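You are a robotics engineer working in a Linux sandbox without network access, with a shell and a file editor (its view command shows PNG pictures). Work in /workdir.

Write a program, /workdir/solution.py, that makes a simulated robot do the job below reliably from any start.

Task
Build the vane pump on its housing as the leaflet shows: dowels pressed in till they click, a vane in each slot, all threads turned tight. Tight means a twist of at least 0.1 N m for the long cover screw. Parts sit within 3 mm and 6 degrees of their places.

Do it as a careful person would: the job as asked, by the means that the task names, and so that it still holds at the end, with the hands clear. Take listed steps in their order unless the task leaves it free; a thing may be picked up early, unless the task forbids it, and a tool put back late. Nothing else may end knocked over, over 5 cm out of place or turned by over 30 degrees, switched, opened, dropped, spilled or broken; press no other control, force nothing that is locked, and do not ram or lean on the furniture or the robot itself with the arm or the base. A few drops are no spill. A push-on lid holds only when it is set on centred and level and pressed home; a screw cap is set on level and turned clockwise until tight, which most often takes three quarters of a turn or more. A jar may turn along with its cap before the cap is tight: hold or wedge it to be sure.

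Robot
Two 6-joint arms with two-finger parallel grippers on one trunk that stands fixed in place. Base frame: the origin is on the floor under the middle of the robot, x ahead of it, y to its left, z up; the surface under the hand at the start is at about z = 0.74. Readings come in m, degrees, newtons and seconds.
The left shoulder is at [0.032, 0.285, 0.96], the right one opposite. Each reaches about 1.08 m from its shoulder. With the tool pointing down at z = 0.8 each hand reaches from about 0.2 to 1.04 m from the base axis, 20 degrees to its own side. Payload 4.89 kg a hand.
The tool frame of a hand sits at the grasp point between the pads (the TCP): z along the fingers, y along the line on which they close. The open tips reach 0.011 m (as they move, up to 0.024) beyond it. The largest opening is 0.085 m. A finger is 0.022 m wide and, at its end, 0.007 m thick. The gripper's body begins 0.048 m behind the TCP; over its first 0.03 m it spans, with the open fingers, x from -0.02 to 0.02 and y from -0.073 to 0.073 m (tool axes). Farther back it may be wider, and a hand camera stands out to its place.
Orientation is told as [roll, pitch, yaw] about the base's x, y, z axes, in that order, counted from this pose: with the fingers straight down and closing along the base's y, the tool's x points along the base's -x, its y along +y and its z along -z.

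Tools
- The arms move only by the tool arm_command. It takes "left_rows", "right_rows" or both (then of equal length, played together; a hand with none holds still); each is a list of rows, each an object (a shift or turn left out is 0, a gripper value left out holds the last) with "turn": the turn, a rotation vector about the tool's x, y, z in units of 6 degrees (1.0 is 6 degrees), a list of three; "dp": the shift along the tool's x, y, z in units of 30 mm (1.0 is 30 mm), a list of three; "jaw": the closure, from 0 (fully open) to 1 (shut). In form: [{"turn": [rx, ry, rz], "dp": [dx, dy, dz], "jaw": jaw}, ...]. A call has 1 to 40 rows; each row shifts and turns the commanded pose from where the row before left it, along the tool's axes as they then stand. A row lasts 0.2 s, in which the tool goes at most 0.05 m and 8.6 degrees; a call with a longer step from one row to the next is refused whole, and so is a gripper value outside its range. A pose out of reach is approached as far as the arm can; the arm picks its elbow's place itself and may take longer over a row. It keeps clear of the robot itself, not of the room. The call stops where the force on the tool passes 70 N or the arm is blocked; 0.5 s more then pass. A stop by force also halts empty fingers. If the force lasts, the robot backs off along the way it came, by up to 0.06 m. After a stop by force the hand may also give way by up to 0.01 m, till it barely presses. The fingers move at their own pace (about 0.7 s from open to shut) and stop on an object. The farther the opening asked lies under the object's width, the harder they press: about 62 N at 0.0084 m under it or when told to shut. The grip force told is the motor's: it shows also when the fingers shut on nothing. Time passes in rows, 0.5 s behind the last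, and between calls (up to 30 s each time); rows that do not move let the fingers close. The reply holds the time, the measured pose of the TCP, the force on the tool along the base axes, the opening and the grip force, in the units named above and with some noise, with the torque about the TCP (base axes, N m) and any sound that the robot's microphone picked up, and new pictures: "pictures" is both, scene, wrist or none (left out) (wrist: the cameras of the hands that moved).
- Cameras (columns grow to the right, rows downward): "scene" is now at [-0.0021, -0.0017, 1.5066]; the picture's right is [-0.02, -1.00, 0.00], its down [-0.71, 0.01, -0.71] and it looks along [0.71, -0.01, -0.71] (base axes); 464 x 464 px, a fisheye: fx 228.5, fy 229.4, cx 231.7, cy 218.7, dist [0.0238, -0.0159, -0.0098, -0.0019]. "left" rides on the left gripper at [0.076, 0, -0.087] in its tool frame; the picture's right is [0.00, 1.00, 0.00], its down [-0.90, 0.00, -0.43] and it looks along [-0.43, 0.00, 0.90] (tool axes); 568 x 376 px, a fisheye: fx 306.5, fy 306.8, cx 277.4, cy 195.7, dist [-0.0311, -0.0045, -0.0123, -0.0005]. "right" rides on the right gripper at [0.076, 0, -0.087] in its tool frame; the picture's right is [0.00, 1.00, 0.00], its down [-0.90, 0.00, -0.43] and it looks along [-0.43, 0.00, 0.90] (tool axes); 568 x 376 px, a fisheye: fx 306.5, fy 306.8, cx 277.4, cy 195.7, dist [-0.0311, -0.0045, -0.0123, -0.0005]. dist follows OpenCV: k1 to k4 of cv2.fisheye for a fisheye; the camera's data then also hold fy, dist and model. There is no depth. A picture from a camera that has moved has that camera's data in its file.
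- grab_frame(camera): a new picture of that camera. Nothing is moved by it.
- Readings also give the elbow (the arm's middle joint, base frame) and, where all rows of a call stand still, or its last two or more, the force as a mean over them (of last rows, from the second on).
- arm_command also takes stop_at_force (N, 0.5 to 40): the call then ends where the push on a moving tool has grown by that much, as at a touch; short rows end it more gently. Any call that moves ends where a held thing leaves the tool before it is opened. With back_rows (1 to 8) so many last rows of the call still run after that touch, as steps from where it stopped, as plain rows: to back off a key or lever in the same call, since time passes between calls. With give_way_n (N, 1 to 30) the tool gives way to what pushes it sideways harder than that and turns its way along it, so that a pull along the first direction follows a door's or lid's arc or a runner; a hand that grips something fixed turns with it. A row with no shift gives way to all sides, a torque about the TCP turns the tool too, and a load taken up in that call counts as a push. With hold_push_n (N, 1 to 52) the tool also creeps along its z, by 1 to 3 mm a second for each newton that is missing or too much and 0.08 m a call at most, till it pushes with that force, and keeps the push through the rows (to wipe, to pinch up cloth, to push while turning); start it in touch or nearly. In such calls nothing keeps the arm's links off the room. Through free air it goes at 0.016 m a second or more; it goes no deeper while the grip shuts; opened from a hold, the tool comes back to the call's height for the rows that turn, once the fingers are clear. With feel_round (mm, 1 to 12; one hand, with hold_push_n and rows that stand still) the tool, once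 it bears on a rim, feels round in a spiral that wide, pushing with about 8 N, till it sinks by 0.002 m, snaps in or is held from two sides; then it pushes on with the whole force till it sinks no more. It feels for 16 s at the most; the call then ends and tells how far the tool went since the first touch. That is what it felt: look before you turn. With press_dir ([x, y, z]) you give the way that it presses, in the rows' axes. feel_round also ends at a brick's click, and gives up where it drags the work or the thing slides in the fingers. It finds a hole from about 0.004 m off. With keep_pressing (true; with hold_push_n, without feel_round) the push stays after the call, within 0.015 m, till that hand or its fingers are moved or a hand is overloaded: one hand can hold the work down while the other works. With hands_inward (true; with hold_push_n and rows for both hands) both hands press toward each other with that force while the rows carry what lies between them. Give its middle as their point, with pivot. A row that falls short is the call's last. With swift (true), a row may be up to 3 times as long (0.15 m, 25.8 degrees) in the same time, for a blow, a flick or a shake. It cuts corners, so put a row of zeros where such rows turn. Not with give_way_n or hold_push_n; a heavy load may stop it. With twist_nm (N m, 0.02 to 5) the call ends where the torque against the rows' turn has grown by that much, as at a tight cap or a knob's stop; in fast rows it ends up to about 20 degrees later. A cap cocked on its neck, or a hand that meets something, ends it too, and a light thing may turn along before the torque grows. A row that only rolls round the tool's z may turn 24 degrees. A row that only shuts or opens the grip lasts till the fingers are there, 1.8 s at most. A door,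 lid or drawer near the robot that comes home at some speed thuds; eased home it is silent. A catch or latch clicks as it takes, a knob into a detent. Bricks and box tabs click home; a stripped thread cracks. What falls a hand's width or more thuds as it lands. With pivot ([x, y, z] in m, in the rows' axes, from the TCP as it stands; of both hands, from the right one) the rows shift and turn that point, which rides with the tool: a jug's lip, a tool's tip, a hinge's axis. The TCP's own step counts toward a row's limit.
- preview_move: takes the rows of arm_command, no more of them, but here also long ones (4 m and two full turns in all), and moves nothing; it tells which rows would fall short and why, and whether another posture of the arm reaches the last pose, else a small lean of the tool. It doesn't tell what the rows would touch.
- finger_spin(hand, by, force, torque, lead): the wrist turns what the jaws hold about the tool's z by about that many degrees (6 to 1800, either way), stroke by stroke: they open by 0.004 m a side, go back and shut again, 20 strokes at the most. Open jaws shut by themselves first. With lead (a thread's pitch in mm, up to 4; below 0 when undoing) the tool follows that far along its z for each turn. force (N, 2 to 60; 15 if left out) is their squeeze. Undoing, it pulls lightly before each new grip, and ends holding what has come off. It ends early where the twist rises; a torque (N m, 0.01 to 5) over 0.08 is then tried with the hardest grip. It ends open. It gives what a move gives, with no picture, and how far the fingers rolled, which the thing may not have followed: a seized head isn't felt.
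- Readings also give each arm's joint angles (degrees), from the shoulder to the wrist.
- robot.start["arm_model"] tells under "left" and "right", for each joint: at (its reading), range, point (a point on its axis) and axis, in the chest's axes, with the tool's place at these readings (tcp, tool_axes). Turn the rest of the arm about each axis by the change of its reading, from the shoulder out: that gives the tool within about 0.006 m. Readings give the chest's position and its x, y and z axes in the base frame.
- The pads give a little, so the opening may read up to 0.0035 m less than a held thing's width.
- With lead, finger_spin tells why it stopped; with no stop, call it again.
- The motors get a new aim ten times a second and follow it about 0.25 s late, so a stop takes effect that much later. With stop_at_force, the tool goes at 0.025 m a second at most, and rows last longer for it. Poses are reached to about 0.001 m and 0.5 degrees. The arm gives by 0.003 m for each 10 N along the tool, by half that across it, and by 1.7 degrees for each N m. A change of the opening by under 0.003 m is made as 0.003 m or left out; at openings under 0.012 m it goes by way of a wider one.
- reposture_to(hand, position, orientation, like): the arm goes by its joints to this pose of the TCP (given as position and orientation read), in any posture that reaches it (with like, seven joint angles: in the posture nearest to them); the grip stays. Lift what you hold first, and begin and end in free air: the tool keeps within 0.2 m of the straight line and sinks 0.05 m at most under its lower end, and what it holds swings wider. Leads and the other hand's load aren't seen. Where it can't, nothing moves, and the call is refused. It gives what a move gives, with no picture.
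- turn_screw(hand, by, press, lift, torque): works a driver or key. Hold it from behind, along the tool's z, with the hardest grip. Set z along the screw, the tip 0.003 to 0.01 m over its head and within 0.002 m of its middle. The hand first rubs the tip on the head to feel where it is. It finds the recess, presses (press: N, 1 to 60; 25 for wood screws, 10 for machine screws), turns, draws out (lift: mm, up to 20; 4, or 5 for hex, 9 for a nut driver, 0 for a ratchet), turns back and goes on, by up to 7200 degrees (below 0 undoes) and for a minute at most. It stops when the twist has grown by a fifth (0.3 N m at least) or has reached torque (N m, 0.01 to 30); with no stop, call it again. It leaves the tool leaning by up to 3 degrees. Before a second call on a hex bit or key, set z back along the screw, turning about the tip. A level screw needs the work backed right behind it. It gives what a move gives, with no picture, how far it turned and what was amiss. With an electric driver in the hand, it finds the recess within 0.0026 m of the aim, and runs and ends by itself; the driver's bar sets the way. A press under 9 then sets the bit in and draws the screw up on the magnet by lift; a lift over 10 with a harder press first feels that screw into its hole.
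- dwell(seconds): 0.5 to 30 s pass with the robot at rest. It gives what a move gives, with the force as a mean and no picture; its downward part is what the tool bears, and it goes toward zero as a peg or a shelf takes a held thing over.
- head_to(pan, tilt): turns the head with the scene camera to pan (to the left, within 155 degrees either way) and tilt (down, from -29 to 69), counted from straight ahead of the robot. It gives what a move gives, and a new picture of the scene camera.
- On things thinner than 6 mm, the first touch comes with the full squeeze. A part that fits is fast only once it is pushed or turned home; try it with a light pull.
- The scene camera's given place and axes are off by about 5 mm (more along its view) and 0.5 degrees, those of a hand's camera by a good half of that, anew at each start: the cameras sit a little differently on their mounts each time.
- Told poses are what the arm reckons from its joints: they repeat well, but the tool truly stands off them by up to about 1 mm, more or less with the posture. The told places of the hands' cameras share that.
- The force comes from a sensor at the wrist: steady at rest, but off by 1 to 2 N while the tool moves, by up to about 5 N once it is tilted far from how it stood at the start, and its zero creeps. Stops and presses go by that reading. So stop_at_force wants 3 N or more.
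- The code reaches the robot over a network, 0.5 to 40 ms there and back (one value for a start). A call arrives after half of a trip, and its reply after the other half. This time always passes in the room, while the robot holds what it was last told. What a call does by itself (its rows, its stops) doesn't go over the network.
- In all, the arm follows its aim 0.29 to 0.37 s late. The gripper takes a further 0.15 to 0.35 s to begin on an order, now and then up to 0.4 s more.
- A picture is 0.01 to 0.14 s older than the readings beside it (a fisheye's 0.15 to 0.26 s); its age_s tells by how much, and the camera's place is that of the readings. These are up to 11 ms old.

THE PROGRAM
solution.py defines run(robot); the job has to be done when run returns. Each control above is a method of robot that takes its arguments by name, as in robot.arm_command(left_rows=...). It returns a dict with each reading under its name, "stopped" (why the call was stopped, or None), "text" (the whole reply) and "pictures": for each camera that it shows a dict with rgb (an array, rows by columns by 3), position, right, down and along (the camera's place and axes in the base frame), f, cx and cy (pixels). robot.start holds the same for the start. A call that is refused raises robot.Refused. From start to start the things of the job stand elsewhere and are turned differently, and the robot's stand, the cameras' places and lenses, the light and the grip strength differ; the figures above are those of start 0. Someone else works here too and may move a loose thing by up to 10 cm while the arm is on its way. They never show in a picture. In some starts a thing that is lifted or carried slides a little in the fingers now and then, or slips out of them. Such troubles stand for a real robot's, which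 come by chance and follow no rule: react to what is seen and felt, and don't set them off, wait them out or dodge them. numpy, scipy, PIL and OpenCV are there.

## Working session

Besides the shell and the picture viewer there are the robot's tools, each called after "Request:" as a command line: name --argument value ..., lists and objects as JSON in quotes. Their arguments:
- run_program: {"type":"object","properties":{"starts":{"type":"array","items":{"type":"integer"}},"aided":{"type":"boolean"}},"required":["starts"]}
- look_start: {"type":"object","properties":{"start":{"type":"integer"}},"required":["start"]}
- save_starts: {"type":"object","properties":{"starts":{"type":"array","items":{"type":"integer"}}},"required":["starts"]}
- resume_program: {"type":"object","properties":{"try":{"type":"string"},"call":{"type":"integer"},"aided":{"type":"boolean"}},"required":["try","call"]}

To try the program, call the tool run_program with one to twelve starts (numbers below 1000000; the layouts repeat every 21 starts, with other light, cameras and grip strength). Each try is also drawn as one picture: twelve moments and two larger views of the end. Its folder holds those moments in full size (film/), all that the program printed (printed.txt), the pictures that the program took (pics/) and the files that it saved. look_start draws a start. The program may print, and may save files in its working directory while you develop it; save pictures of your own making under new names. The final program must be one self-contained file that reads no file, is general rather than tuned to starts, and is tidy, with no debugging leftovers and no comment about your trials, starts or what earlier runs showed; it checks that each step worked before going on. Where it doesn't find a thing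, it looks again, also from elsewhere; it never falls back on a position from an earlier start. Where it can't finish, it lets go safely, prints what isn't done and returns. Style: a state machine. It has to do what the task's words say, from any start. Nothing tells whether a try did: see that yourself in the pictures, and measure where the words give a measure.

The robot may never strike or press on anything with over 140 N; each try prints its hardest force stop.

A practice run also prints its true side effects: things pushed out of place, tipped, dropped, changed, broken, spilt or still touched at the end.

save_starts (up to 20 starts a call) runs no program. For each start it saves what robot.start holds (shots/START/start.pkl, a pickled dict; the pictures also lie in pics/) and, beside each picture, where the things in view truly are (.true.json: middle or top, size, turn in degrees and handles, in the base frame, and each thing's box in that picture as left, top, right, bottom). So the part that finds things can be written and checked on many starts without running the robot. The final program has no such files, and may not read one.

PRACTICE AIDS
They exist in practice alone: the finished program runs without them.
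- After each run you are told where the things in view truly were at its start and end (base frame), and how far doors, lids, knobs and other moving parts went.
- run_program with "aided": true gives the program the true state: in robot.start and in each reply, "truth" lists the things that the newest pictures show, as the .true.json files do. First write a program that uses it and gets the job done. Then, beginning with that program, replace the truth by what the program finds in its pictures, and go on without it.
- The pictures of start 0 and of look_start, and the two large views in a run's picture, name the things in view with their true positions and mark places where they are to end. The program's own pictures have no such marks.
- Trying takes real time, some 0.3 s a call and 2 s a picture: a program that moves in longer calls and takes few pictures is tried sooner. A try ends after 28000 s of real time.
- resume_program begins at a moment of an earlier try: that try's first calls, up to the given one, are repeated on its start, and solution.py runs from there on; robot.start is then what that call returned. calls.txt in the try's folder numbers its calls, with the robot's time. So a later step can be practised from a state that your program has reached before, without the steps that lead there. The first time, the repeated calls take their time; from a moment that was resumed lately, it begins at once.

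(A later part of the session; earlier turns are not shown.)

```bash
cd /workdir; cat src/h_job.py
```

```text
# ----------------------------------------------------------------------------------------------------- the job

STEPS = ((SEAL, 1, "set_seal"), (DOWEL, 2, "set_dowel"), (PLATE, 1, "set_plate"), (RING, 1, "set_ring"),
         (ROTOR, 1, "set_rotor"), (VANE, 6, "set_vane"), (COVER, 1, "set_cover"), (SCREW, 2, "set_screw"))
PRESSED = {SEAL: "press_seal", DOWEL: "press_dowel"}
LAYERS = (PLATE, RING, COVER)
SURVEY = ((756, 400, 0), (756, 240, 0), (756, 80, 0), (870, 80, -14), (870, 240, -14), (870, 400, -14))  # x, y, pitch
SURVEY_SHIFTS = ((0, 0), (-50, 70), (-70, -60))
WIDE_LOOKS = ((40, 0, 170), (0, 0, 170), (40, 0, 250), (-50, 0, 200))
NEAR_LOOKS = ((40, 0, 50), (45, 0, 80), (10, 0, 80), (45, 0, 130), (0, 0, 130), (-40, 0, 130), (40, 0, 250))
PATIENCE = 6  # setbacks in a row
MOST_STATES = 160  # the whole job takes about 50


class Job(Workplace):
    """The state machine. Each state does one step, checks it and names the next."""

    def __init__(self, robot):
        super().__init__(robot)
        self.surveys = 0
        self.overview = []
        self.setbacks = 0
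        self.furthest = 0

    def run(self, state="survey"):
        for _ in range(MOST_STATES):
            snapshot(self, state)  # dev
            try:
                state = getattr(self, state)()
            except (Setback, self.robot.Refused) as setback:
                print(f"{state}: {setback}")
                trace(f"!! {state}: {setback}")  # dev
                self.setbacks += 1
                state = "recover"
            if state == "done" or self.setbacks > PATIENCE:
                break
        snapshot(self, "done")  # dev
        if state != "done":
            self.give_up()

    def choose(self):
        """Names the first step of the leaflet that is not done."""
        done = sum(1 + thing.fast for thing in self.built())
        if done > self.furthest:
            self.furthest, self.setbacks = done, 0
        if self.strays():
            return "find_stray"
        if any(thing.shape.tilt for thing in self.bench.things):
            return "stand_up"
        if self.built(SCREW) and all(screw.fast for screw in self.bench.all(SCREW)):
            return "finish"
        if self.strain(self.housing.pose) > LONGEST_STRETCH - 8:
            return "move_housing"
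        for shape, count, state in STEPS:
            if shape in PRESSED and not all(thing.fast for thing in self.built(shape)):
                return PRESSED[shape]
            if len(self.built(shape)) < count:
                return state
        return "tighten"

    def recover(self):
        for arm in self.arms:
            if arm.held:
                self.put_back(arm)
        return "find_stray" if self.strays() else "survey"

    def finish(self):
        for arm in self.arms:
            if arm.held:
                self.put_back(arm)
            self.park(arm)
        print("The pump is built.")
        return "done"

    def give_up(self):
        for arm in self.arms:
            for step in (self.put_back, self.lay_down, self.park):
                with contextlib.suppress(Setback, self.robot.Refused):
                    if arm.held or step == self.park:
                        step(arm)
        missing = [f"{count - len(self.built(shape))} x {shape.name} not built in"
                   for shape, count, _ in STEPS if len(self.built(shape)) < count]
        loose = [f"{thing.shape.name} not fast" for thing in self.built() if thing.shape in (SEAL, DOWEL, SCREW) and not thing.fast]
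        print("Not done:", "; ".join(missing + loose) or "tidying up")

    def lay_down(self, arm):
        """Lets go of the held thing on whatever is under it."""
        arm.feel((0, 0, TABLE - arm.aim[2, 3]), force=5.0)
        self.release(arm, arm.at @ inverse(arm.held.grip), 10.0)

    # ------------------------------------------------------------------------------------------ the pump so far

    @property
    def housing(self):
        return self.bench.one(HOUSING)

    def built(self, *shapes):
        return [thing for thing in self.bench.things
                if thing.host and thing.host is self.housing and (not shapes or thing.shape in shapes)]

    def spares(self, shape):
        """The things of that kind that are still to be built in, those outside their rack first."""
        spares = [thing for thing in self.bench.all(shape) if thing.host is not self.housing]
        return sorted(spares, key=lambda thing: thing.host is not None)

    def pump_shape(self):
        """What the pump looks like from above."""
        top = max(self.built(*LAYERS), key=lambda layer: layer.seat[2, 3], default=None)
        if top is None:
            return HOUSING
        return Shape("pump", edges_at(top.seat, top.shape.face), HOUSING.solids, cores=HOUSING.cores,
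                     more=FLANGE + [edges_at(top.seat, edges) for edges in top.shape.more])

    def strain(self, m):
        """How far an arm has to stretch at most to work on a pump that stands there."""
        needs = [(arm, 200.0) for arm in self.arms] + [(self.handiest(self.bench.one(STAND).pose), 330.0)]
        return max(arm.posture(aimed(DOWN, m[:3, 3], (45, 0, height))).stretch for arm, height in needs)

    def sight_pump(self, arm, orientation):
        """Measures where the pump stands, from close by."""
        shape, spots = self.pump_shape(), CLOSE_LOOKS
        if arm.held and arm.held.shape is DRIVER:
            spots = ((45, 0, 260), (60, 0, 290))
        elif arm.held and arm.held.shape in LAYERS:
            spots = CLOSE_LOOKS[1:]
        for m in itertools.islice(self.vantage(arm, carry(self.housing.pose, (0, 0, shape.face[0, 2])), orientation, spots), 2):
            self.travel(arm, m)
            view = self.look(arm)
            match = fit([view], shape, self.housing.pose, reaches=(6, 4, 2, 1.5), boxes=self.in_the_way(arm, self.housing))
            trace(f"   pump {np.round(step_between(self.housing.pose, match.pose)[[0, 1, 5]], 2)} sup {match.support:.2f} seen {match.seen:.2f}")  # dev
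            if match.support > 0.55 and match.seen > 0.3:
                self.bench.shift(self.housing, pose(*match.pose[:2, 3], TABLE, yaw_of(match.pose)))
                return view
        raise Setback("the pump is not where it was")

    # -------------------------------------------------------------------------------------------- getting ready

    def survey(self):
        """Looks over the whole bench with both hands, from other places each time."""
        dx, dy = SURVEY_SHIFTS[self.surveys % len(SURVEY_SHIFTS)]
        self.surveys += 1
        self.overview = []
        for arm in self.arms:
            self.park(arm)
        for arm in self.arms:
            self.overview.append([])
            for x, y, pitch in SURVEY:
                arm.move(pose(x + dx, (y + dy) * arm.side, TABLE + 305 - 1.4 * pitch, pitch=pitch) @ DOWN, opening=FULL_OPENING)
                self.overview[-1].append(arm.look())
            self.park(arm)
        return "take_stock"

    def take_stock(self):
        views, pump = sum(self.overview, []), self.pump_shape()
        elsewhere = [thing.shape.upright for thing in self.bench.things
                     if thing.strayed or thing.shape.tilt or thing.pose[2, 3] > TABLE + 5]
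        wanted = [pump] + [shape for shape in LOOSE[1:] + RACKS if shape not in elsewhere]
        found = recognise(self.overview, wanted) | find_stand(views)
        for shape, m in found.items():
            thing = self.bench.one(HOUSING if shape is pump else shape)
            trace(f"   {shape.name} {show(m)}")  # dev
            if thing is None:
                thing = Thing(shape, with_socket_ahead(views, m) if shape is DOWEL_RACK else m)
                kind, seats = STOCK.get(shape, (None, []))
                self.bench.things += [thing] + [Thing(kind, thing.pose @ seat, thing, seat) for seat in seats]
            elif shape not in STOCK:
                self.bench.shift(thing, min(turned_alike(shape, m), key=lambda m: abs(step_between(thing.pose, m)[5])))
        missing = [shape for shape in wanted + [STAND] if shape not in found and not (shape in STOCK and self.bench.one(shape))]
        if missing:
            thing = self.bench.one(missing[0])
            raise thing.missed("is not found") if thing and self.arms[-1].calibrated else Setback(f"no {missing[0].name} is found")
        if not self.strays():
            self.bench.chart(self.overview)
        return "choose" if all(arm.calibrated for arm in self.arms) else "calibrate"

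    def calibrate(self):
        stand = self.bench.one(STAND)
        for arm in self.arms:
            if not arm.calibrated:
                parts = [thing for thing in self.bench.things if thing.shape in LAYERS + (HOUSING,)]
                parts.sort(key=lambda thing: max(arm.stretch_to(thing.pose), 700) - 25 * (thing.shape is HOUSING)
                           - 0.5 * min(apart(thing.pose, stand.pose), 260))
                self.calibrate_on(arm, parts[self.setbacks // 2 % len(parts)])
        for thing in self.bench.things:
            if thing.host is None:
                self.bench.shift(thing, search_near(sum(self.overview, []), thing.shape, thing.pose, 12.0))
                trace(f"   {thing.shape.name} {show(thing.pose)}")  # dev
        self.bench.chart(self.overview)
        return "choose"

    def move_housing(self):
        """Stands the housing where both arms can work on it."""
        candidates = [pose(x, y, TABLE, yaw) for x, y, yaw
                      in itertools.product(range(660, 830, 10), range(-200, 201, 10), (0, 30, -30, 60, -60, 90))]
        candidates = [m for m in candidates if self.strain(m) < LONGEST_STRETCH - 14]
        loose = [thing for thing in self.bench.things if thing.shape in LOOSE[1:] and thing.host is None]
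        loose.sort(key=lambda thing: apart(thing.pose, pose(720.0)))
        for blockers in itertools.chain(*(itertools.combinations(loose, count) for count in range(4))):
            spots = sorted(self.bench.spots(HOUSING, candidates, [self.housing, *blockers]),
                           key=lambda spot: self.strain(spot[1]) - 2 * min(spot[0], 45))
            if spots:
                break
        else:
            raise Setback("there is no place for the housing")
        trace(f"   spots {[(round(s[0]), show(s[1])) for s in spots[:2]]} {[b.shape.name for b in blockers]}")  # dev
        if blockers:
            self.draw_near(blockers[0], keep_free=spots[0][1])
            return "choose"
        for _, spot in spots[:6]:
            plan = self.plan(self.housing, turned_alike(HOUSING, spot), HOLDS[HOUSING], HOLDS[HOUSING].grips())
            if plan:
                self.take(self.housing, plan)
                self.set_down(plan.arm, plan.goal)
                self.locate(plan.arm, self.housing, self.look(plan.arm), within=10.0)
                return "choose"
        self.drag(self.housing)
        return "choose"

    # ------------------------------------------------------------------------------------------ things that fell

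    def strays(self):
        return [thing for thing in self.bench.things if thing.strayed and thing is not self.housing]

    def find_stray(self):
        """Looks for a thing round where it was last known to be; if that has failed, all over the bench."""
        thing = self.strays()[0]
        kind, ring = thing.shape.upright, self.bench.one(RING)
        thing.searches += 1
        if thing.searches == 3 and kind in (SEAL, DOWEL) and ring.stands:  # it may lie in the ring's bore
            thing.pose = ring.pose
            self.draw_near(ring, keep_free=ring.pose)
        if thing.searches % 2:
            views, area = self.views_round(pose(*thing.pose[:2, 3], TABLE + kind.height), WIDE_LOOKS), around(thing.pose, 220.0)
        else:
            self.survey()
            self.take_stock()
            views, area = sum(self.overview, []), (BENCH_X, BENCH_Y)
        tried, sightings = [], []
        for guess, shape in likely_lies(views, kind, *area, self.bench):
            if len(tried) < 4 and guess.support > 0.35 and all(apart(guess.pose, m) > 14 for m in tried):
                tried.append(guess.pose)
                close = self.views_round(raised(guess.pose, shape.height), NEAR_LOOKS)
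                sightings += likely_lies(close, kind, *around(guess.pose, 14.0), self.bench)[:1]
                if sightings and sightings[-1][0].support > 0.55:
                    break
        for match, shape in sorted(sightings, key=lambda entry: -entry[0].support):
            if match.support > 0.45:
                return self.found(thing, shape, pose(*match.pose[:3, 3], yaw_of(match.pose)))
        raise Setback(f"the {kind.name} is not found")

    def found(self, thing, shape, m):
        rack, seats = self.bench.vacancies(shape)
        for seat in seats:
            if size((rack.pose @ seat - m)[:3, 3]) < 3:
                thing.host, thing.seat = rack, seat
        if shape is thing.shape is SEAL_ON_RIM and abs(step_between(thing.pose, m)[5]) > 90:
            m = m @ pose(yaw=180)  # its face hardly shows, but it is known how it was laid
        thing.shape, thing.misses = shape, 1
        self.bench.shift(thing, m)
        return "choose"

    def stand_up(self):
        """Turns a toppled thing upright in the air. Where no grip does that, it is turned into a lie that is nearer to
        upright, or laid in a better place."""
        thing = next(thing for thing in self.bench.things if thing.shape.tilt)
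        shape = thing.shape
        rack, seats = self.bench.vacancies(shape.upright)
        ways = [(then, HOLDS[shape], list(HOLDS[shape].grips(shape, then)))
                for then in [other for other in lies_of(shape) if other.tilt < shape.tilt] + [shape]]
        if shape in OTHER_HOLDS:
            ways.append((shape, OTHER_HOLDS[shape], list(OTHER_HOLDS[shape].grips(OTHER_HOLDS[shape].steepest))))
        for then, hold, grips in ways:
            racked = then in (DOWEL, SCREW)
            if racked:
                goals = [m for seat in seats for m in turned_alike(then, rack.pose @ seat)]
            else:
                goals = [m for m in self.handy_spots(thing, then) if not then.tilt or abs(yaw_of(m)) > 85]
            turn = then.lie @ inverse(shape.lie)
            for thing.pose in turned_alike(shape, thing.pose):
                plan = self.plan(thing, [goal @ turn for goal in goals], hold, grips)
                if plan:
                    trace(f"   turn to {then.tilt} by {hold.width} {plan.arm.hand} take {show(thing.pose @ plan.grip @ DOWN)} put {show(plan.goal @ plan.grip @ DOWN)}")  # dev
                    self.take(thing, plan)
                    thing.take_as(then)
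                    if racked:
                        thing.host, thing.seat = rack, inverse(rack.pose) @ plan.goal @ inverse(turn)
                        self.put_back(plan.arm)
                    else:
                        self.set_down(plan.arm, plan.goal @ inverse(turn))
                    if then.tilt or then is SEAL:
                        thing.stray()
                    return "choose"
        if shape.upright is VANE and self.spares(VANE):  # they make room as they are built in
            return "set_vane"
        made_room = self.make_room(thing)
        thing.stray()
        if not made_room:
            raise Setback(f"no grip gets at the {shape.name}")
        return "choose"

    # ---------------------------------------------------------------------------------------- the leaflet's steps

    def fetch(self, thing, places, lift):
        """Gets the thing into a hand that can bring it `lift` over one of the places; tells the arm and that place."""
        hold = HOLDS[thing.shape]
        for _ in range(5):
            goals = [raised(self.housing.pose @ place, lift) for place in places]
            arm = next((arm for arm in self.arms if arm.held is thing), None)
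            if arm:
                goal = self.best_goal(arm, thing, thing.grip, thing.hold.width, goals)
                if goal is not None:
                    return arm, inverse(self.housing.pose) @ raised(goal, -lift)
                break
            plan = self.plan(thing, goals, hold, hold.grips(hold.steepest))
            if plan:
                trace(f"   plan {plan.arm.hand} take {show(thing.pose @ plan.grip @ DOWN)} put {show(plan.goal @ plan.grip @ DOWN)}")  # dev
                self.take(thing, plan)
            elif thing.host is None:
                self.draw_near(thing)
        raise Setback(f"no arm can bring the {thing.shape.name} to its place")

    def bring(self, thing, places, entry, lift=0.0):
        """Holds the thing over that one of the places which suits the arm. `entry` is how high over its place it
        first meets the pump, `lift` how high over it the fingers let go."""
        arm, place = self.fetch(thing, places, lift)
        view = self.sight_pump(arm, self.housing.pose @ place @ thing.grip)
        self.check_grip(arm, view)
        if thing.shape is VANE:
            self.sight_rotor(arm, view)
            place = min(self.free_slots(), key=lambda slot: apart(slot, place))
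        height = max(entry + 10, self.pump_shape().face[0, 2] + 8 - place[2, 3])
        self.travel(arm, raised(self.housing.pose @ place, height) @ thing.grip)
        self.check_grip(arm, self.look(arm))
        return arm, place

    def leave(self, arm, place):
        arm.held.host, arm.held.seat = self.housing, place
        self.release(arm, self.housing.pose @ place, 8.0)

    def build_in(self, thing, places, entry, rest=0.0, force=10.0):
        arm, place = self.bring(thing, places, entry, rest)
        self.lower(arm, self.housing.pose @ place, entry, rest, force)
        self.leave(arm, place)
        return arm

    def set_seal(self):
        """Starts the seal in its bore while it is still held, since it would tip if it were let go on the rim."""
        arm, place = self.bring(self.spares(SEAL)[0], turned_alike(SEAL, pose(0, 0, 26)), 8.0, lift=6.0)
        self.lower(arm, self.housing.pose @ place, 8.0, 5.2, 10.0, feel_round=2)
        self.leave(arm, place)
        return "choose"

    def press_seal(self):
        """Presses the seal in till the fingertips stand as low on it as on the housing's face."""
        seal = self.bench.one(SEAL)
        arm = min(self.arms, key=lambda arm: apart(arm.at, seal.pose))
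        self.sight_pump(arm, arm.upright_at(seal.pose))
        arm.correct_level(self.touch(arm, carry(self.housing.pose, (-34, 0, 34)), 8.0))
        arm.move(raised(arm.aim, 25))
        top = carry(seal.pose, (0, 0, 8))
        left = self.touch(arm, top, 12.0)
        for force in (35, 50, 50):
            if left > 0.8 and apart(arm.at, seal.pose) < 4:
                arm.press(force)
                left = self.tips_over(arm, top)
        seal.fast = left <= 0.8 and apart(arm.at, seal.pose) < 4
        arm.move(raised(arm.aim, 40))
        if not seal.fast:
            raise Setback("the lip seal does not go home")
        return "choose"

    def set_dowel(self):
        dowel = self.spares(DOWEL)[0]
        x, y = DOWEL_HOLES[len(self.built(DOWEL))]
        arm, place = self.bring(dowel, turned_alike(DOWEL, pose(x, y, 24)), 10.0, lift=4.0)
        clicks = arm.clicks
        self.lower(arm, self.housing.pose @ place, 10.0, 6.4, 14.0)
        if arm.clicks == clicks:
            arm.press(24)
        self.over(arm, self.housing.pose @ place)  # dev
        dowel.fast = arm.clicks > clicks
        self.leave(arm, place)
        return "choose"

    def press_dowel(self):
        dowel = next(dowel for dowel in self.built(DOWEL) if not dowel.fast)
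        arm = min(self.arms, key=lambda arm: apart(arm.at, dowel.pose))
        if apart(arm.at, dowel.pose) > 20:
            self.sight_pump(arm, arm.upright_at(dowel.pose))
        top, clicks = carry(dowel.pose, (0, 0, 46)), arm.clicks
        self.touch(arm, top, 12.0)
        arm.push_to_click()
        dowel.fast = arm.clicks > clicks or abs(self.touch(arm, top, 6.0)) < 1.0
        arm.move(raised(arm.aim, 30))
        if not dowel.fast:
            raise Setback("the dowel has not clicked")
        return "choose"

    def set_layer(self, shape, height, entry):
        arm = self.build_in(self.spares(shape)[0], turned_alike(shape, pose(0, 0, height)), entry)
        self.sight_pump(arm, arm.aim)
        return "choose"

    def set_plate(self):
        return self.set_layer(PLATE, 34.0, 36.0)

    def set_ring(self):
        return self.set_layer(RING, 42.0, 28.0)

    def set_rotor(self):
        arm = self.build_in(self.spares(ROTOR)[0], turned_alike(ROTOR, pose(0, 0, 23)), 20.0)
        self.sight_rotor(arm, self.sight_pump(arm, arm.aim))
        return "choose"

    def sight_rotor(self, arm, view):
        """Measures how the rotor stands in the pump."""
        rotor = self.bench.one(ROTOR)
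        boxes = self.in_the_way(arm, self.housing, *self.built())
        match = fit([view], ROTOR, rotor.pose, (1, 1, 0.3, 0.05, 0.05, 10), (4, 3, 2, 1.5), boxes)
        trace(f"   rotor {np.round(step_between(rotor.pose, match.pose), 2)} {match.support:.2f}")  # dev
        if match.support < 0.5:
            raise Setback("the rotor does not sit in its place")
        rotor.pose = pose(*match.pose[:2, 3], rotor.pose[2, 3], yaw_of(match.pose))
        rotor.seat = inverse(self.housing.pose) @ rotor.pose

    def free_slots(self):
        slots = [m @ pose(15.0, 0, 19) for m in turned_alike(ROTOR, self.bench.one(ROTOR).seat)]
        return [slot for slot in slots if all(apart(slot, vane.seat) > 7 for vane in self.built(VANE))]

    def set_vane(self):
        """Takes a vane that the fingers get at, by the end that is to point outward."""
        hold, goals = HOLDS[VANE], [raised(self.housing.pose @ slot, 10) for slot in self.free_slots()]
        for steepest, vane, _ in itertools.product((1.0, hold.steepest), self.spares(VANE), range(2)):
            if self.plan(vane, goals, hold, hold.grips(steepest)):
                break
            vane.pose = vane.pose @ pose(yaw=180)
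            vane.seat = vane.seat @ pose(yaw=180) if vane.host else None
        arm = self.build_in(vane, self.free_slots(), 20.0, rest=10.0, force=5.0)
        if slot_is_empty(self.sight_pump(arm, arm.aim), vane.pose):
            vane.stray()
            raise Setback("the vane is not in its slot")
        return "choose"

    def set_cover(self):
        return self.set_layer(COVER, 62.0, 12.0)

    def set_screw(self):
        x, y = SCREW_HOLES[len(self.built(SCREW))]
        self.build_in(self.spares(SCREW)[0], turned_alike(SCREW, pose(x, y, 27)), 45.0, rest=7.0, force=6.0)
        return "choose"

    def tighten(self):
        """Runs a screw down with the electric driver till its clutch clicks."""
        screw = next(screw for screw in self.built(SCREW) if not screw.fast)
        places = [screw.seat @ pose(0, 0, 49, yaw) for yaw in range(0, 360, 15)]
        arm, place = self.bring(self.bench.one(DRIVER), places, 12.0, lift=12.0)
        head = self.housing.pose @ place
        for attempt in range(5):
            arm.settle(raised(shifted(head, spiral(attempt, 2.5)), 12.5) @ arm.held.grip, within=0.8)
            clicks = arm.clicks
            arm.take_note(self.robot.turn_screw(hand=arm.hand, by=3600, press=10, lift=4, torque=0.2))
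            arm.take_aim()
            self.check_grip(arm, self.look(arm))
            screw.fast = self.over(arm, head) < 0.0 and arm.clicks > clicks
            arm.move(backed(arm.aim, 30), stride=15.0)
            if screw.fast:
                return "choose"
        raise Setback("the screw does not get tight")


def run(robot):
    Job(robot).run()
```

```bash
cd /workdir; cat src/g_handling.py
```

```text
# ------------------------------------------------------------------------------------------------ handling parts

@dataclass
class Hold:
    """How a kind of thing is taken between the pads."""
    width: float
    floor: float  # the fingertips' height over its underside
    ceiling: float  # where the gripped stretch ends
    squeeze: float = 10.0  # how far under its width the jaws are sent
    spare: float = 14.0  # how much wider they come to it
    round: bool = False
    turn: float = 0.0  # of the closing line from its y axis
    offsets: tuple = (0.0,)  # of the fingers' middle from its own, across the closing line
    steepest: float = 60.0  # it is built in only from grips that lean less than this

    def grips(self, steepest=90.0):
        """The tool's poses in the thing's frame that take it, each with how much it leans."""
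        yaws = range(0, 360, 20) if self.round else (0, 180)
        pitches = [0] + [sign * pitch for pitch in range(6, 44, 4) for sign in (-1, 1)]
        for offset, yaw, pitch, roll in itertools.product(self.offsets, yaws, pitches, (0,) if self.round else (0, -4, 4)):
            sine, cosine = np.sin(np.radians(abs(pitch))), np.cos(np.radians(pitch))
            from_corner = min(11 * cosine, (self.ceiling - self.floor) * cosine / (2.5 * sine + 1e-9))
            ahead = -np.sign(pitch) * (11 * cosine - from_corner)
            height = self.floor + 11 * sine + self.width / 2 * np.sin(np.radians(abs(roll)))
            tips = pose(yaw=self.turn) @ pose(offset, yaw=yaw) @ pose(ahead, 0, height, 0, pitch, roll) @ DOWN
            if abs(pitch) + 5 * abs(roll) < steepest:
                yield backed(tips, tip_reach(self.width)), abs(pitch) + 5 * abs(roll) + abs(offset)


@dataclass
class SlantHold:
    """How a toppled thing is taken so that it can be set down in another lie."""
    width: float
    stretches: tuple  # along its axis: the point that the pads cover, and the limits that the fingers keep within
    rolls: tuple = (0, -8, 8)  # about its axis
    floor: float = 0.0
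    squeeze: float = 10.0
    spare: float = 8.0

    def grips(self, shape, then):
        """The tool's poses in the thing's frame whose fingertips stay off the ground in both lies, each with its cost."""
        tip, side = tip_reach(self.width), self.width / 2 + 7
        corners = np.array(list(itertools.product((-11, 11), (-side, side), (tip, tip - 38))))
        to_upright = inverse(shape.lie)
        to_then = then.lie @ to_upright
        for (height, lowest, highest), roll, pitch, flip in itertools.product(
                self.stretches, self.rolls, range(-68, 69, 4), (0, 180)):
            orientation = pose(pitch=shape.tilt) @ pose(yaw=roll, pitch=pitch - shape.tilt) @ pose(yaw=flip) @ DOWN
            lean = np.degrees(np.arccos(min(-orientation[2, 2], -(to_then @ orientation)[2, 2])))
            for margin, end in itertools.product(np.arange(6, 0.9, -0.5) if lean < 69 else (), (0, -1, 1)):
                tool = aimed(orientation, carry(shape.lie, (0, 0, height)), (end * (11 - margin), 0, tip - margin))
                here, there, along = (carry(m @ tool, corners)[:, 2] for m in (np.eye(4), to_then, to_upright))
                if min(here.min(), there.min()) > 0.7 and lowest < along.min() and along.max() < highest:
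                    yield tool, lean + abs(roll) - 2 * margin
                    break


ANYWHERE = -np.inf, np.inf
BY_SHAFT = SlantHold(12.0, ((46.0, 40.2, np.inf), (7.0, -np.inf, 17.5)), rolls=(0, -18, 18, -36, 36))
HOLDS = {
    HOUSING: Hold(58.0, 20.0, 34.0, spare=24.0),
    SEAL: Hold(24.0, 2.5, 8.0, round=True, steepest=12.0),
    DOWEL: Hold(8.0, 15.0, 45.0, round=True),
    PLATE: Hold(57.6, 1.8, 8.0, steepest=20.0),
    RING: Hold(57.6, 4.0, 20.0, steepest=20.0),
    ROTOR: Hold(12.0, 40.2, 50.0, round=True),
    VANE: Hold(5.0, 13.0, 20.0, spare=11.0, offsets=(3.0,)),
    COVER: Hold(57.6, 1.8, 10.0, steepest=20.0),
    SCREW: Hold(10.5, 42.0, 49.0, round=True),
    DRIVER: Hold(42.0, 180.0, 220.0, squeeze=20.0, spare=22.0, steepest=1.0),
    ROTOR_TIPPED: BY_SHAFT,
    ROTOR_ON_RIM: BY_SHAFT,
    ROTOR_OVER: BY_SHAFT,
    SEAL_ON_RIM: SlantHold(24.0, ((4.0, *ANYWHERE),)),
    SEAL_OVER: SlantHold(24.0, ((4.0, *ANYWHERE),), rolls=(0,)),
    DOWEL_LYING: SlantHold(8.0, ((39.0, *ANYWHERE), (30.0, *ANYWHERE), (15.0, *ANYWHERE))),
    SCREW_LYING: SlantHold(10.5, ((47.0, *ANYWHERE),)),
    SCREW_OVER: SlantHold(5.6, ((12.0, *ANYWHERE),), rolls=(0,)),
    VANE_FLAT: SlantHold(12.0, ((17.0, *ANYWHERE), (10.0, *ANYWHERE)), rolls=(0,)),
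    VANE_ON_EDGE: SlantHold(5.0, ((15.0, *ANYWHERE),), rolls=(0,)),
}
OTHER_HOLDS = {  # to draw a toppled thing, as it lies, away from a neighbour
    **{shape: Hold(41.6, 14.0, 28.0, spare=8.0, steepest=35.0) for shape in (ROTOR_TIPPED, ROTOR_ON_RIM, ROTOR_OVER)},
    **{shape: Hold(length, floor, floor + 7, spare=7.0, turn=90.0, offsets=(0.0, 8.0, -8.0), steepest=12.0)
       for shape, length, floor in ((DOWEL_LYING, 46.0, 0.8), (SCREW_LYING, 49.0, 0.8), (VANE_FLAT, 20.0, 0.8),
                                    (VANE_ON_EDGE, 20.0, 4.0), (SEAL_ON_RIM, 8.0, 12.0))},
}
CLOSE_LOOKS = ((35, 0, 100), (60, 0, 150), (20, 0, 130), (0, 0, 100), (-20, 0, 130))  # a target, in the tool's frame


@dataclass
class Plan:
    """How a thing gets to a goal."""
    arm: Arm
    hold: Hold
    grip: np.ndarray  # the tool's pose in the thing's frame
    goal: np.ndarray = None


def aimed(orientation, target, spot):
    """The tool's pose of that orientation which has the target at `spot` in its own frame."""
    m = orientation.copy()
    m[:3, 3] = np.asarray(target) - m[:3, :3] @ spot
    return m


def spiral(attempt, radius):
    """Nothing at the first attempt, then shifts to all sides."""
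    return radius * min(attempt, 1) * np.array([np.cos(2.4 * attempt), np.sin(2.4 * attempt), 0.0])


class Workplace:
    """Both arms at the bench: they look at things, take them and put them down."""

    def __init__(self, robot):
        self.robot = robot
        self.arms = [Arm(robot, "left"), Arm(robot, "right")]
        self.bench = Bench()

    def handiest(self, m):
        """The arm that has to stretch least to get over the pose."""
        return min(self.arms, key=lambda arm: arm.stretch_to(m))

    def park(self, arm):
        rest = pose(550.0, 450.0 * arm.side, TABLE + 340) @ DOWN
        if size(step_between(arm.aim, rest)) > 5:
            straight_up = raised(arm.aim, max(rest[2, 3] - arm.aim[2, 3], 0))
            arm.move(*(self.bench.route(arm, rest, arm.opening) or [straight_up, rest]))

    def travel(self, arm, goal, opening=None):
        """Takes the tool to the pose on a clear way, with the other arm out of the way."""
        for other in self.arms:
            if other is not arm:
                self.park(other)
        stops = self.bench.route(arm, goal, max(arm.opening, opening or 0))
        if stops is None and opening is not None and opening < arm.opening:
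            arm.grip(opening)
            stops = self.bench.route(arm, goal, opening)
        if stops is None:
            raise Setback(f"the {arm.hand} arm has no clear way")
        arm.move(*stops, opening=opening)

    def look(self, arm):
        view = arm.look()
        if arm.held:
            arm.held.pose = arm.at @ inverse(arm.held.grip)
        return view

    def in_the_way(self, arm, *ignore):
        """The boxes that may hide something from this arm's camera."""
        held = arm.held.boxes() if arm.held and arm.held not in ignore else []
        return [box.grown(1.5) for box in held] + [box.grown(-0.4) for box in self.bench.boxes(ignore)]

    def vantage(self, arm, target, orientation, spots=CLOSE_LOOKS):
        """The poses that the arm can get to and look at the target from."""
        for spot in spots:
            m = aimed(orientation, target, spot)
            if self.bench.route(arm, m, arm.opening if arm.held else FULL_OPENING):
                yield m

    def views_round(self, m, spots):
        """Pictures of the place from three sides."""
        arm = self.handiest(m)
        heading = arm.posture(pose(*m[:3, 3]) @ DOWN).heading
        views = []
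        for turn in (-70, 0, 70):
            orientations = (pose(yaw=heading, pitch=pitch) @ pose(yaw=turn) @ DOWN for pitch in (0, -15, -30))
            tool = next((tool for orientation in orientations for tool in self.vantage(arm, m[:3, 3], orientation, spots)), None)
            if tool is not None:
                self.travel(arm, tool, FULL_OPENING)
                views.append(arm.look())
        return views

    def locate(self, arm, thing, view, within=0.0):
        """Measures a standing thing anew, searching `within` that far for it first."""
        guess = search_near([view], thing.shape, thing.pose, within) if within else thing.pose
        play = ON_TABLE if arm.calibrated else (30.0, 30.0, 5.0, 0.5, 0.5, 30.0)
        match = fit([view], thing.shape, guess, play, (4, 3, 2, 1.5), self.in_the_way(arm, thing))
        trace(f"   locate {thing.shape.name} {show(match.pose)} moved {np.round(step_between(thing.pose, match.pose)[[0, 1, 5]], 2)} sup {match.support:.2f} seen {match.seen:.2f}")  # dev
        least = 0.57 if thing.shape is SEAL else 0.45 if thing.host else 0.5  # a seal's underside looks half like its face
        if match.support < least or match.seen < 0.25:
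            raise thing.missed("is not where it was")
        self.bench.shift(thing, pose(*match.pose[:2, 3], thing.pose[2, 3], yaw_of(match.pose)))

    def plan(self, thing, goals, hold, grips):
        """The easiest way to get the thing to one of the goals by one of the grips, or None."""
        options = []
        for arm, (grip, cost) in itertools.product(self.arms, grips):
            posture = arm.posture(thing.pose @ grip)
            if posture.possible:
                cost += 0.04 * abs(posture.twist) + 0.1 * max(posture.stretch - 740, 0)
                options.append((cost, len(options), arm, grip))
        for _, _, arm, grip in sorted(options):
            take = thing.pose @ grip
            way = [take, raised(take, 25), raised(take, self.lift_of(thing)), backed(take, 70)]
            if self.bench.allows(arm, way, hold.width + hold.spare, [thing]):
                goal = self.best_goal(arm, thing, grip, hold.width, goals, spare=1.5)
                if goal is not None:
                    return Plan(arm, hold, grip, goal)
        return None

    def best_goal(self, arm, thing, grip, opening, goals, spare=0.0):
        """That one of the goals which the arm gets to with its wrist turned least, or None."""
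        for goal in sorted(goals, key=lambda m: abs(arm.posture(m @ grip).twist)):
            way = [raised(goal @ grip, height) for height in (0, 30, 70)]
            if (all(arm.posture(m).stretch < LONGEST_STRETCH - 3 * spare for m in way)
                    and self.bench.allows(arm, way, opening + 6, [thing], margin=spare - 2.5)):
                return goal
        return None

    @staticmethod
    def depth_of(thing):
        """How deep the thing stands in its rack."""
        return thing.host.shape.height - thing.seat[2, 3] if thing.host else 0.0

    def lift_of(self, thing):
        return max(self.depth_of(thing) + 20.0, 45.0)

    def take(self, thing, plan):
        """Looks at the thing on the way down to it, grips it and lifts it clear."""
        arm, hold, grip = plan.arm, plan.hold, plan.grip
        self.travel(arm, backed(thing.pose @ grip, 70), hold.width + hold.spare)
        if not thing.shape.tilt:
            self.locate(arm, thing if thing.shape is DRIVER else thing.host or thing, self.look(arm), within=14.0)
            arm.move(raised(thing.pose @ grip, thing.shape.height - hold.floor + 8))
            self.locate(arm, thing, self.look(arm))
        self.grasp(thing, plan)

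    def grasp(self, thing, plan):
        arm, hold, grip = plan.arm, plan.hold, plan.grip
        gap = thing.shape.height - hold.floor + 8
        target = thing.pose @ grip
        arm.settle(raised(target, gap), within=0.6)
        if arm.feel(target[:3, 3] - arm.aim[:3, 3], force=6.0, stride=5.0) and arm.at[2, 3] > target[2, 3] + 1.5:
            arm.move(raised(arm.at, gap + 10))
            raise thing.missed("is in the fingers' way")
        off = step_between(target, arm.at) * (1, 0, 1, 0, 1, 0)  # the pads set the rest right
        arm.grip(hold.width - hold.squeeze)
        trace(f"   gripped {thing.shape.name} opening {arm.opening:.1f} {arm.reply[arm.hand + '_gripper_force']} N off {np.round(off, 2)} F {arm.force}")  # dev
        if not -4.0 < arm.opening - hold.width < (3.5 if thing.shape is DRIVER else 1.5):
            arm.grip(hold.width + hold.spare)
            arm.move(raised(arm.at, gap + 10))
            raise thing.missed("is not between the fingers")
        thing.hold, thing.grip, arm.held = hold, nudged(grip, off), thing
        thing.misses = thing.searches = 0
        arm.move(raised(arm.aim, self.lift_of(thing)), stride=15.0)

    def check_grip(self, arm, view):
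        """Notes it if the held thing has slid down between the pads."""
        thing = arm.held
        if thing.shape is VANE:  # the fingers hide it
            return
        boxes = self.in_the_way(arm, thing)
        drops = np.arange(0, 14, 2.0)
        matches = [fit([view], thing.shape, raised(thing.pose, -drop), (0.3, 0.3, 1.0, 0.3, 0.3, 0.3), (2, 1.5), boxes)
                   for drop in drops]
        best = max(matches, key=lambda match: match.support)
        slide = thing.pose[2, 3] - best.pose[2, 3]
        trace(f"   in hand {thing.shape.name} {slide:.1f} {best.seen:.2f} of {np.round([m.support for m in matches], 2)}")  # dev
        slight = 0.8 < slide <= 3.0 and best.support > 0.85 and best.seen > 0.8
        if slight or slide > 3.0 and best.support > max(matches[0].support + 0.25, 0.6) and best.seen > 0.2:
            trace(f"   ?? SLID {thing.shape.name} {slide:.1f}")  # dev
            thing.pose, thing.grip = best.pose, inverse(best.pose) @ arm.at

    @staticmethod
    def over(arm, goal):
        """How far the held thing still is over the goal."""
        step = step_between(goal, arm.at @ inverse(arm.held.grip))
        trace(f"   over {np.round(step, 2)} F {arm.force} open {arm.opening:.1f}")  # dev
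        return step[2]

    def lower(self, arm, goal, entry, rest, force, feel_round=None):
        """Feels the held thing in till it is `rest` over the goal, trying round about where it catches. `entry` is
        how high over the goal it first meets what it goes into."""
        for attempt in range(7):
            arm.settle(raised(shifted(goal, spiral(attempt, 0.8)), entry + 3) @ arm.held.grip)
            arm.feel((0, 0, rest - entry - 4.5), force=min(force, 6.0), stride=1.5)
            if self.over(arm, goal) > rest + 2.0:
                self.check_grip(arm, self.look(arm))
            left = self.over(arm, goal)
            if left > rest + 1.0:
                arm.press(force, feel_round)
                left = self.over(arm, goal)
            if left < rest + 1.6:
                return
            arm.move(raised(arm.aim, entry + 3 - left), stride=5.0)
        arm.move(raised(arm.aim, 25), stride=10.0)
        raise Setback(f"the {arm.held.shape.name} does not go in")

    def release(self, arm, m, widen):
        """Lets go of the held thing, which then stands at that pose, and draws the fingers off it."""
        thing = arm.held
        thing.grip, arm.held = None, None
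        self.bench.shift(thing, m)
        arm.grip(arm.opening + widen)
        arm.move(raised(arm.aim, max(thing.shape.height - thing.hold.floor + 15, 45)), stride=15.0)

    def set_down(self, arm, goal):
        """Stands the held thing on the bench."""
        thing = arm.held
        self.travel(arm, raised(goal, 60) @ thing.grip)
        arm.feel((0, 0, -65), force=5.0, stride=2.5)
        if self.over(arm, goal) > 7.0:
            arm.move(raised(goal, 60) @ thing.grip, stride=15.0)
            self.bench.rule_out(goal, thing.shape.radius)
            raise Setback(f"something lies where the {thing.shape.name} was to go")
        thing.host = None
        self.release(arm, goal, max(thing.hold.spare, 11.0))

    def handy_spots(self, thing, shape, keep_free=None):
        """Free places on the bench in easy reach for the thing to rest as that shape, the best first."""
        candidates = [pose(x, y, TABLE, yaw) for x, y, yaw
                      in itertools.product(range(660, 880, 20), range(-420, 421, 20), range(0, 180, 30))
                      if keep_free is None or apart(pose(x, y), keep_free) > 110 + shape.radius]
        spots = self.bench.spots(shape, candidates, [thing])
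        spots.sort(key=lambda spot: apart(spot[1], thing.pose) / 10 - min(spot[0], 40 if shape.radius > 30 else 70))
        handy = (m for _, m in spots if self.handiest(m).stretch_to(m) < LONGEST_STRETCH - 30)
        return [alike for m in itertools.islice(handy, 12) for alike in (m, m @ pose(yaw=180))]

    def put_back(self, arm):
        """Puts the held thing back into its rack, or stands it on the bench."""
        thing = arm.held
        goals = turned_alike(thing.shape, thing.host.pose @ thing.seat) if thing.host else self.handy_spots(thing, thing.shape)
        goal = self.best_goal(arm, thing, thing.grip, thing.hold.width, goals)
        if goal is None:
            raise Setback(f"there is no place to put the {thing.shape.name}")
        if thing.host is None:
            return self.set_down(arm, goal)
        thing.seat = inverse(thing.host.pose) @ goal
        self.travel(arm, raised(goal, self.lift_of(thing)) @ thing.grip)
        view = self.look(arm)
        self.check_grip(arm, view)
        if view.frame[2, 2] < -0.7:  # the camera looks down on the rack
            with contextlib.suppress(Setback):
                self.locate(arm, thing.host, view)
        goal = thing.host.pose @ thing.seat
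        self.lower(arm, goal, self.depth_of(thing), 0.0, 6.0)
        self.release(arm, goal, max(thing.hold.spare, 11.0))

    def draw_near(self, thing, keep_free=None):
        """Brings a thing that is hard to grip where it lies, or in the way, to a better place."""
        hold = HOLDS[thing.shape]
        plan = self.plan(thing, self.handy_spots(thing, thing.shape, keep_free), hold, hold.grips())
        if plan:
            self.take(thing, plan)
            self.set_down(plan.arm, plan.goal)
        elif keep_free is not None or not self.make_room(thing):
            self.drag(thing)

    def make_room(self, thing):
        """Moves a loose neighbour that crowds the thing out of the fingers' way. False if there is none."""
        def gap(other):
            return min(box.distance(thing.pose[:3, 3]) for box in other.boxes()) - thing.shape.radius

        loose = [other for other in self.bench.things
                 if other.shape in LOOSE[1:] and other is not thing and other.host is None and other.stands]
        for other in sorted(loose, key=gap):
            if gap(other) < 25 and other.pose[2, 3] > thing.pose[2, 3] - 3:
                self.draw_near(other, keep_free=thing.pose)
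                return True
        return False

    def drag(self, thing):
        """Sets a corner of the shut fingertips into the middle of a thing that no grip reaches, and pulls it in."""
        arm = self.handiest(thing.pose)
        ways = [shifted(thing.pose, (x, y, 0)) for x in range(-120, 1, 10) for y in range(-100, 101, 10)]
        free = {tuple(np.round(m[:2, 3] - thing.pose[:2, 3], -1)) for _, m in self.bench.spots(thing.shape, ways, [thing])}
        pulls = [np.array([x, y, 0.0]) for x, y in free
                 if all(tuple(np.round(np.array([x, y]) * share, -1)) in free for share in np.linspace(0.2, 1, 9))]
        pulls.sort(key=lambda pull: arm.stretch_to(shifted(thing.pose, pull)) + 0.3 * size(pull))
        corners = np.array([(x, y, tip_reach(0)) for x in (-11, 11) for y in (-7, 7)])
        heading = arm.posture(thing.pose @ DOWN).heading
        for pull, pitch, turn in itertools.product(pulls[:12], range(20, 52, 4), (45, -45, 0, 90, -90)):
            orientation = pose(yaw=heading, pitch=-pitch) @ DOWN @ pose(yaw=turn)
            corner = corners[carry(orientation, corners)[:, 2].argmin()]
            hook = aimed(orientation, carry(thing.pose, (0, 0, thing.shape.height)), corner)
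            way = [raised(hook, 50), raised(hook, -6)] + [shifted(raised(hook, -6), share * pull) for share in (0.5, 1)]
            if size(pull) > 15 and self.bench.allows(arm, way, 0.0, [thing]):
                break
        else:
            raise Setback(f"the {thing.shape.name} is out of reach")
        trace(f"   drag {arm.hand} by {pull} pitch {pitch} turn {turn}")  # dev
        hook = inverse(thing.pose) @ hook
        self.travel(arm, raised(thing.pose @ hook, 50), 0.0)
        self.locate(arm, thing, self.look(arm), within=14.0)
        arm.move(raised(thing.pose @ hook, 8))
        arm.feel((0, 0, -14), force=8.0, stride=1.5)
        arm.move(shifted(arm.aim, pull), stride=4.0)
        self.bench.shift(thing, shifted(thing.pose, pull))
        arm.move(raised(arm.aim, 56), stride=15.0)
        self.locate(arm, thing, self.look(arm), within=25.0)

    def touch(self, arm, point, above):
        """Sets the shut fingertips down over the point; tells how far over it they meet something."""
        heading = arm.posture(pose(*point) @ DOWN).heading
        yaws = [yaw_of(arm.aim @ DOWN)] + [heading + turn for turn in (0, 45, -45, 90, -90)]
        hovers = [aimed(pose(yaw=yaw) @ DOWN, point, (0, 0, tip_reach(0) + above)) for yaw in yaws]
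        hover = next((m for m in hovers if self.bench.allows(arm, [m, raised(m, 2 - above)], 0.0, margin=-0.5)), hovers[1])
        self.travel(arm, raised(hover, 10), 0.0)
        arm.settle(hover, within=0.6)
        arm.feel((0, 0, -above - 4), force=4.0, stride=1.2)
        return self.tips_over(arm, point)

    @staticmethod
    def tips_over(arm, point):
        trace(f"   tips over {np.round(carry(arm.at, (0, 0, tip_reach(0))) - point, 2)} {arm.force}")  # dev
        return arm.at[2, 3] - tip_reach(0) - point[2]

    def calibrate_on(self, arm, thing):
        """Finds how the hand's camera sits, from views all round a wide part, and the hand's height by touching it."""
        height = thing.shape.face[0, 2]
        heading = arm.posture(thing.pose @ DOWN).heading
        views = []
        arm.grip(FULL_OPENING)
        for turn, spot in ((0, (0, 0, 190)), (0, (-20, 0, 100)), (0, (45, 0, 130)), (-45, (0, -50, 170)),
                           (-90, (30, 25, 90)), (45, (0, 50, 170)), (90, (30, -25, 90)), (150, (20, 0, 110))):
            for m in self.vantage(arm, carry(thing.pose, (0, 0, height)), pose(yaw=heading + turn) @ DOWN, [spot]):
                self.travel(arm, m)
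                views.append(arm.look())
                if len(views) == 1:
                    self.locate(arm, thing, views[0], within=25.0)
        boxes = self.in_the_way(arm, thing)
        match = find_mount(views, thing.shape, thing.pose, boxes) if len(views) > 3 else None
        trace(f"   {arm.hand} on {thing.shape.name} first {np.round(arm.mount, 2)} support {match and match.support} views {len(views)}")  # dev
        if not match or match.support < 0.7:
            arm.mount[:] = 0
            raise Setback(f"the {arm.hand} camera's views of the {thing.shape.name} disagree")
        self.bench.shift(thing, pose(*match.pose[:2, 3], TABLE, yaw_of(match.pose)))
        arm.calibrated = True
        end = min((thing.pose @ pose(x, 0, height) for x in (-34, 34)), key=arm.stretch_to)
        error = self.touch(arm, end[:3, 3], 8.0)
        arm.move(raised(arm.aim, 30))
        if abs(error) > 3:
            arm.calibrated = False
            raise Setback(f"the {thing.shape.name} is not under the fingers")
        arm.correct_level(error)
        for view in views:
            view.told = raised(view.told, -error)
        match = fit(views, thing.shape, thing.pose, (5, 5, 0.1, 0.2, 0.2, 5), (3, 2, 1.5), boxes, calibrate=True)
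        trace(f"   {arm.hand} mount {np.round(arm.mount, 2)} level {error:.2f} {show(match.pose)} support {match.support:.2f}")  # dev
        trace("      " + " ".join(str(np.round(step_between(match.pose, _fit([view], thing.shape, match.pose, boxes=boxes).pose)[:2], 2)) for view in views))  # dev
```

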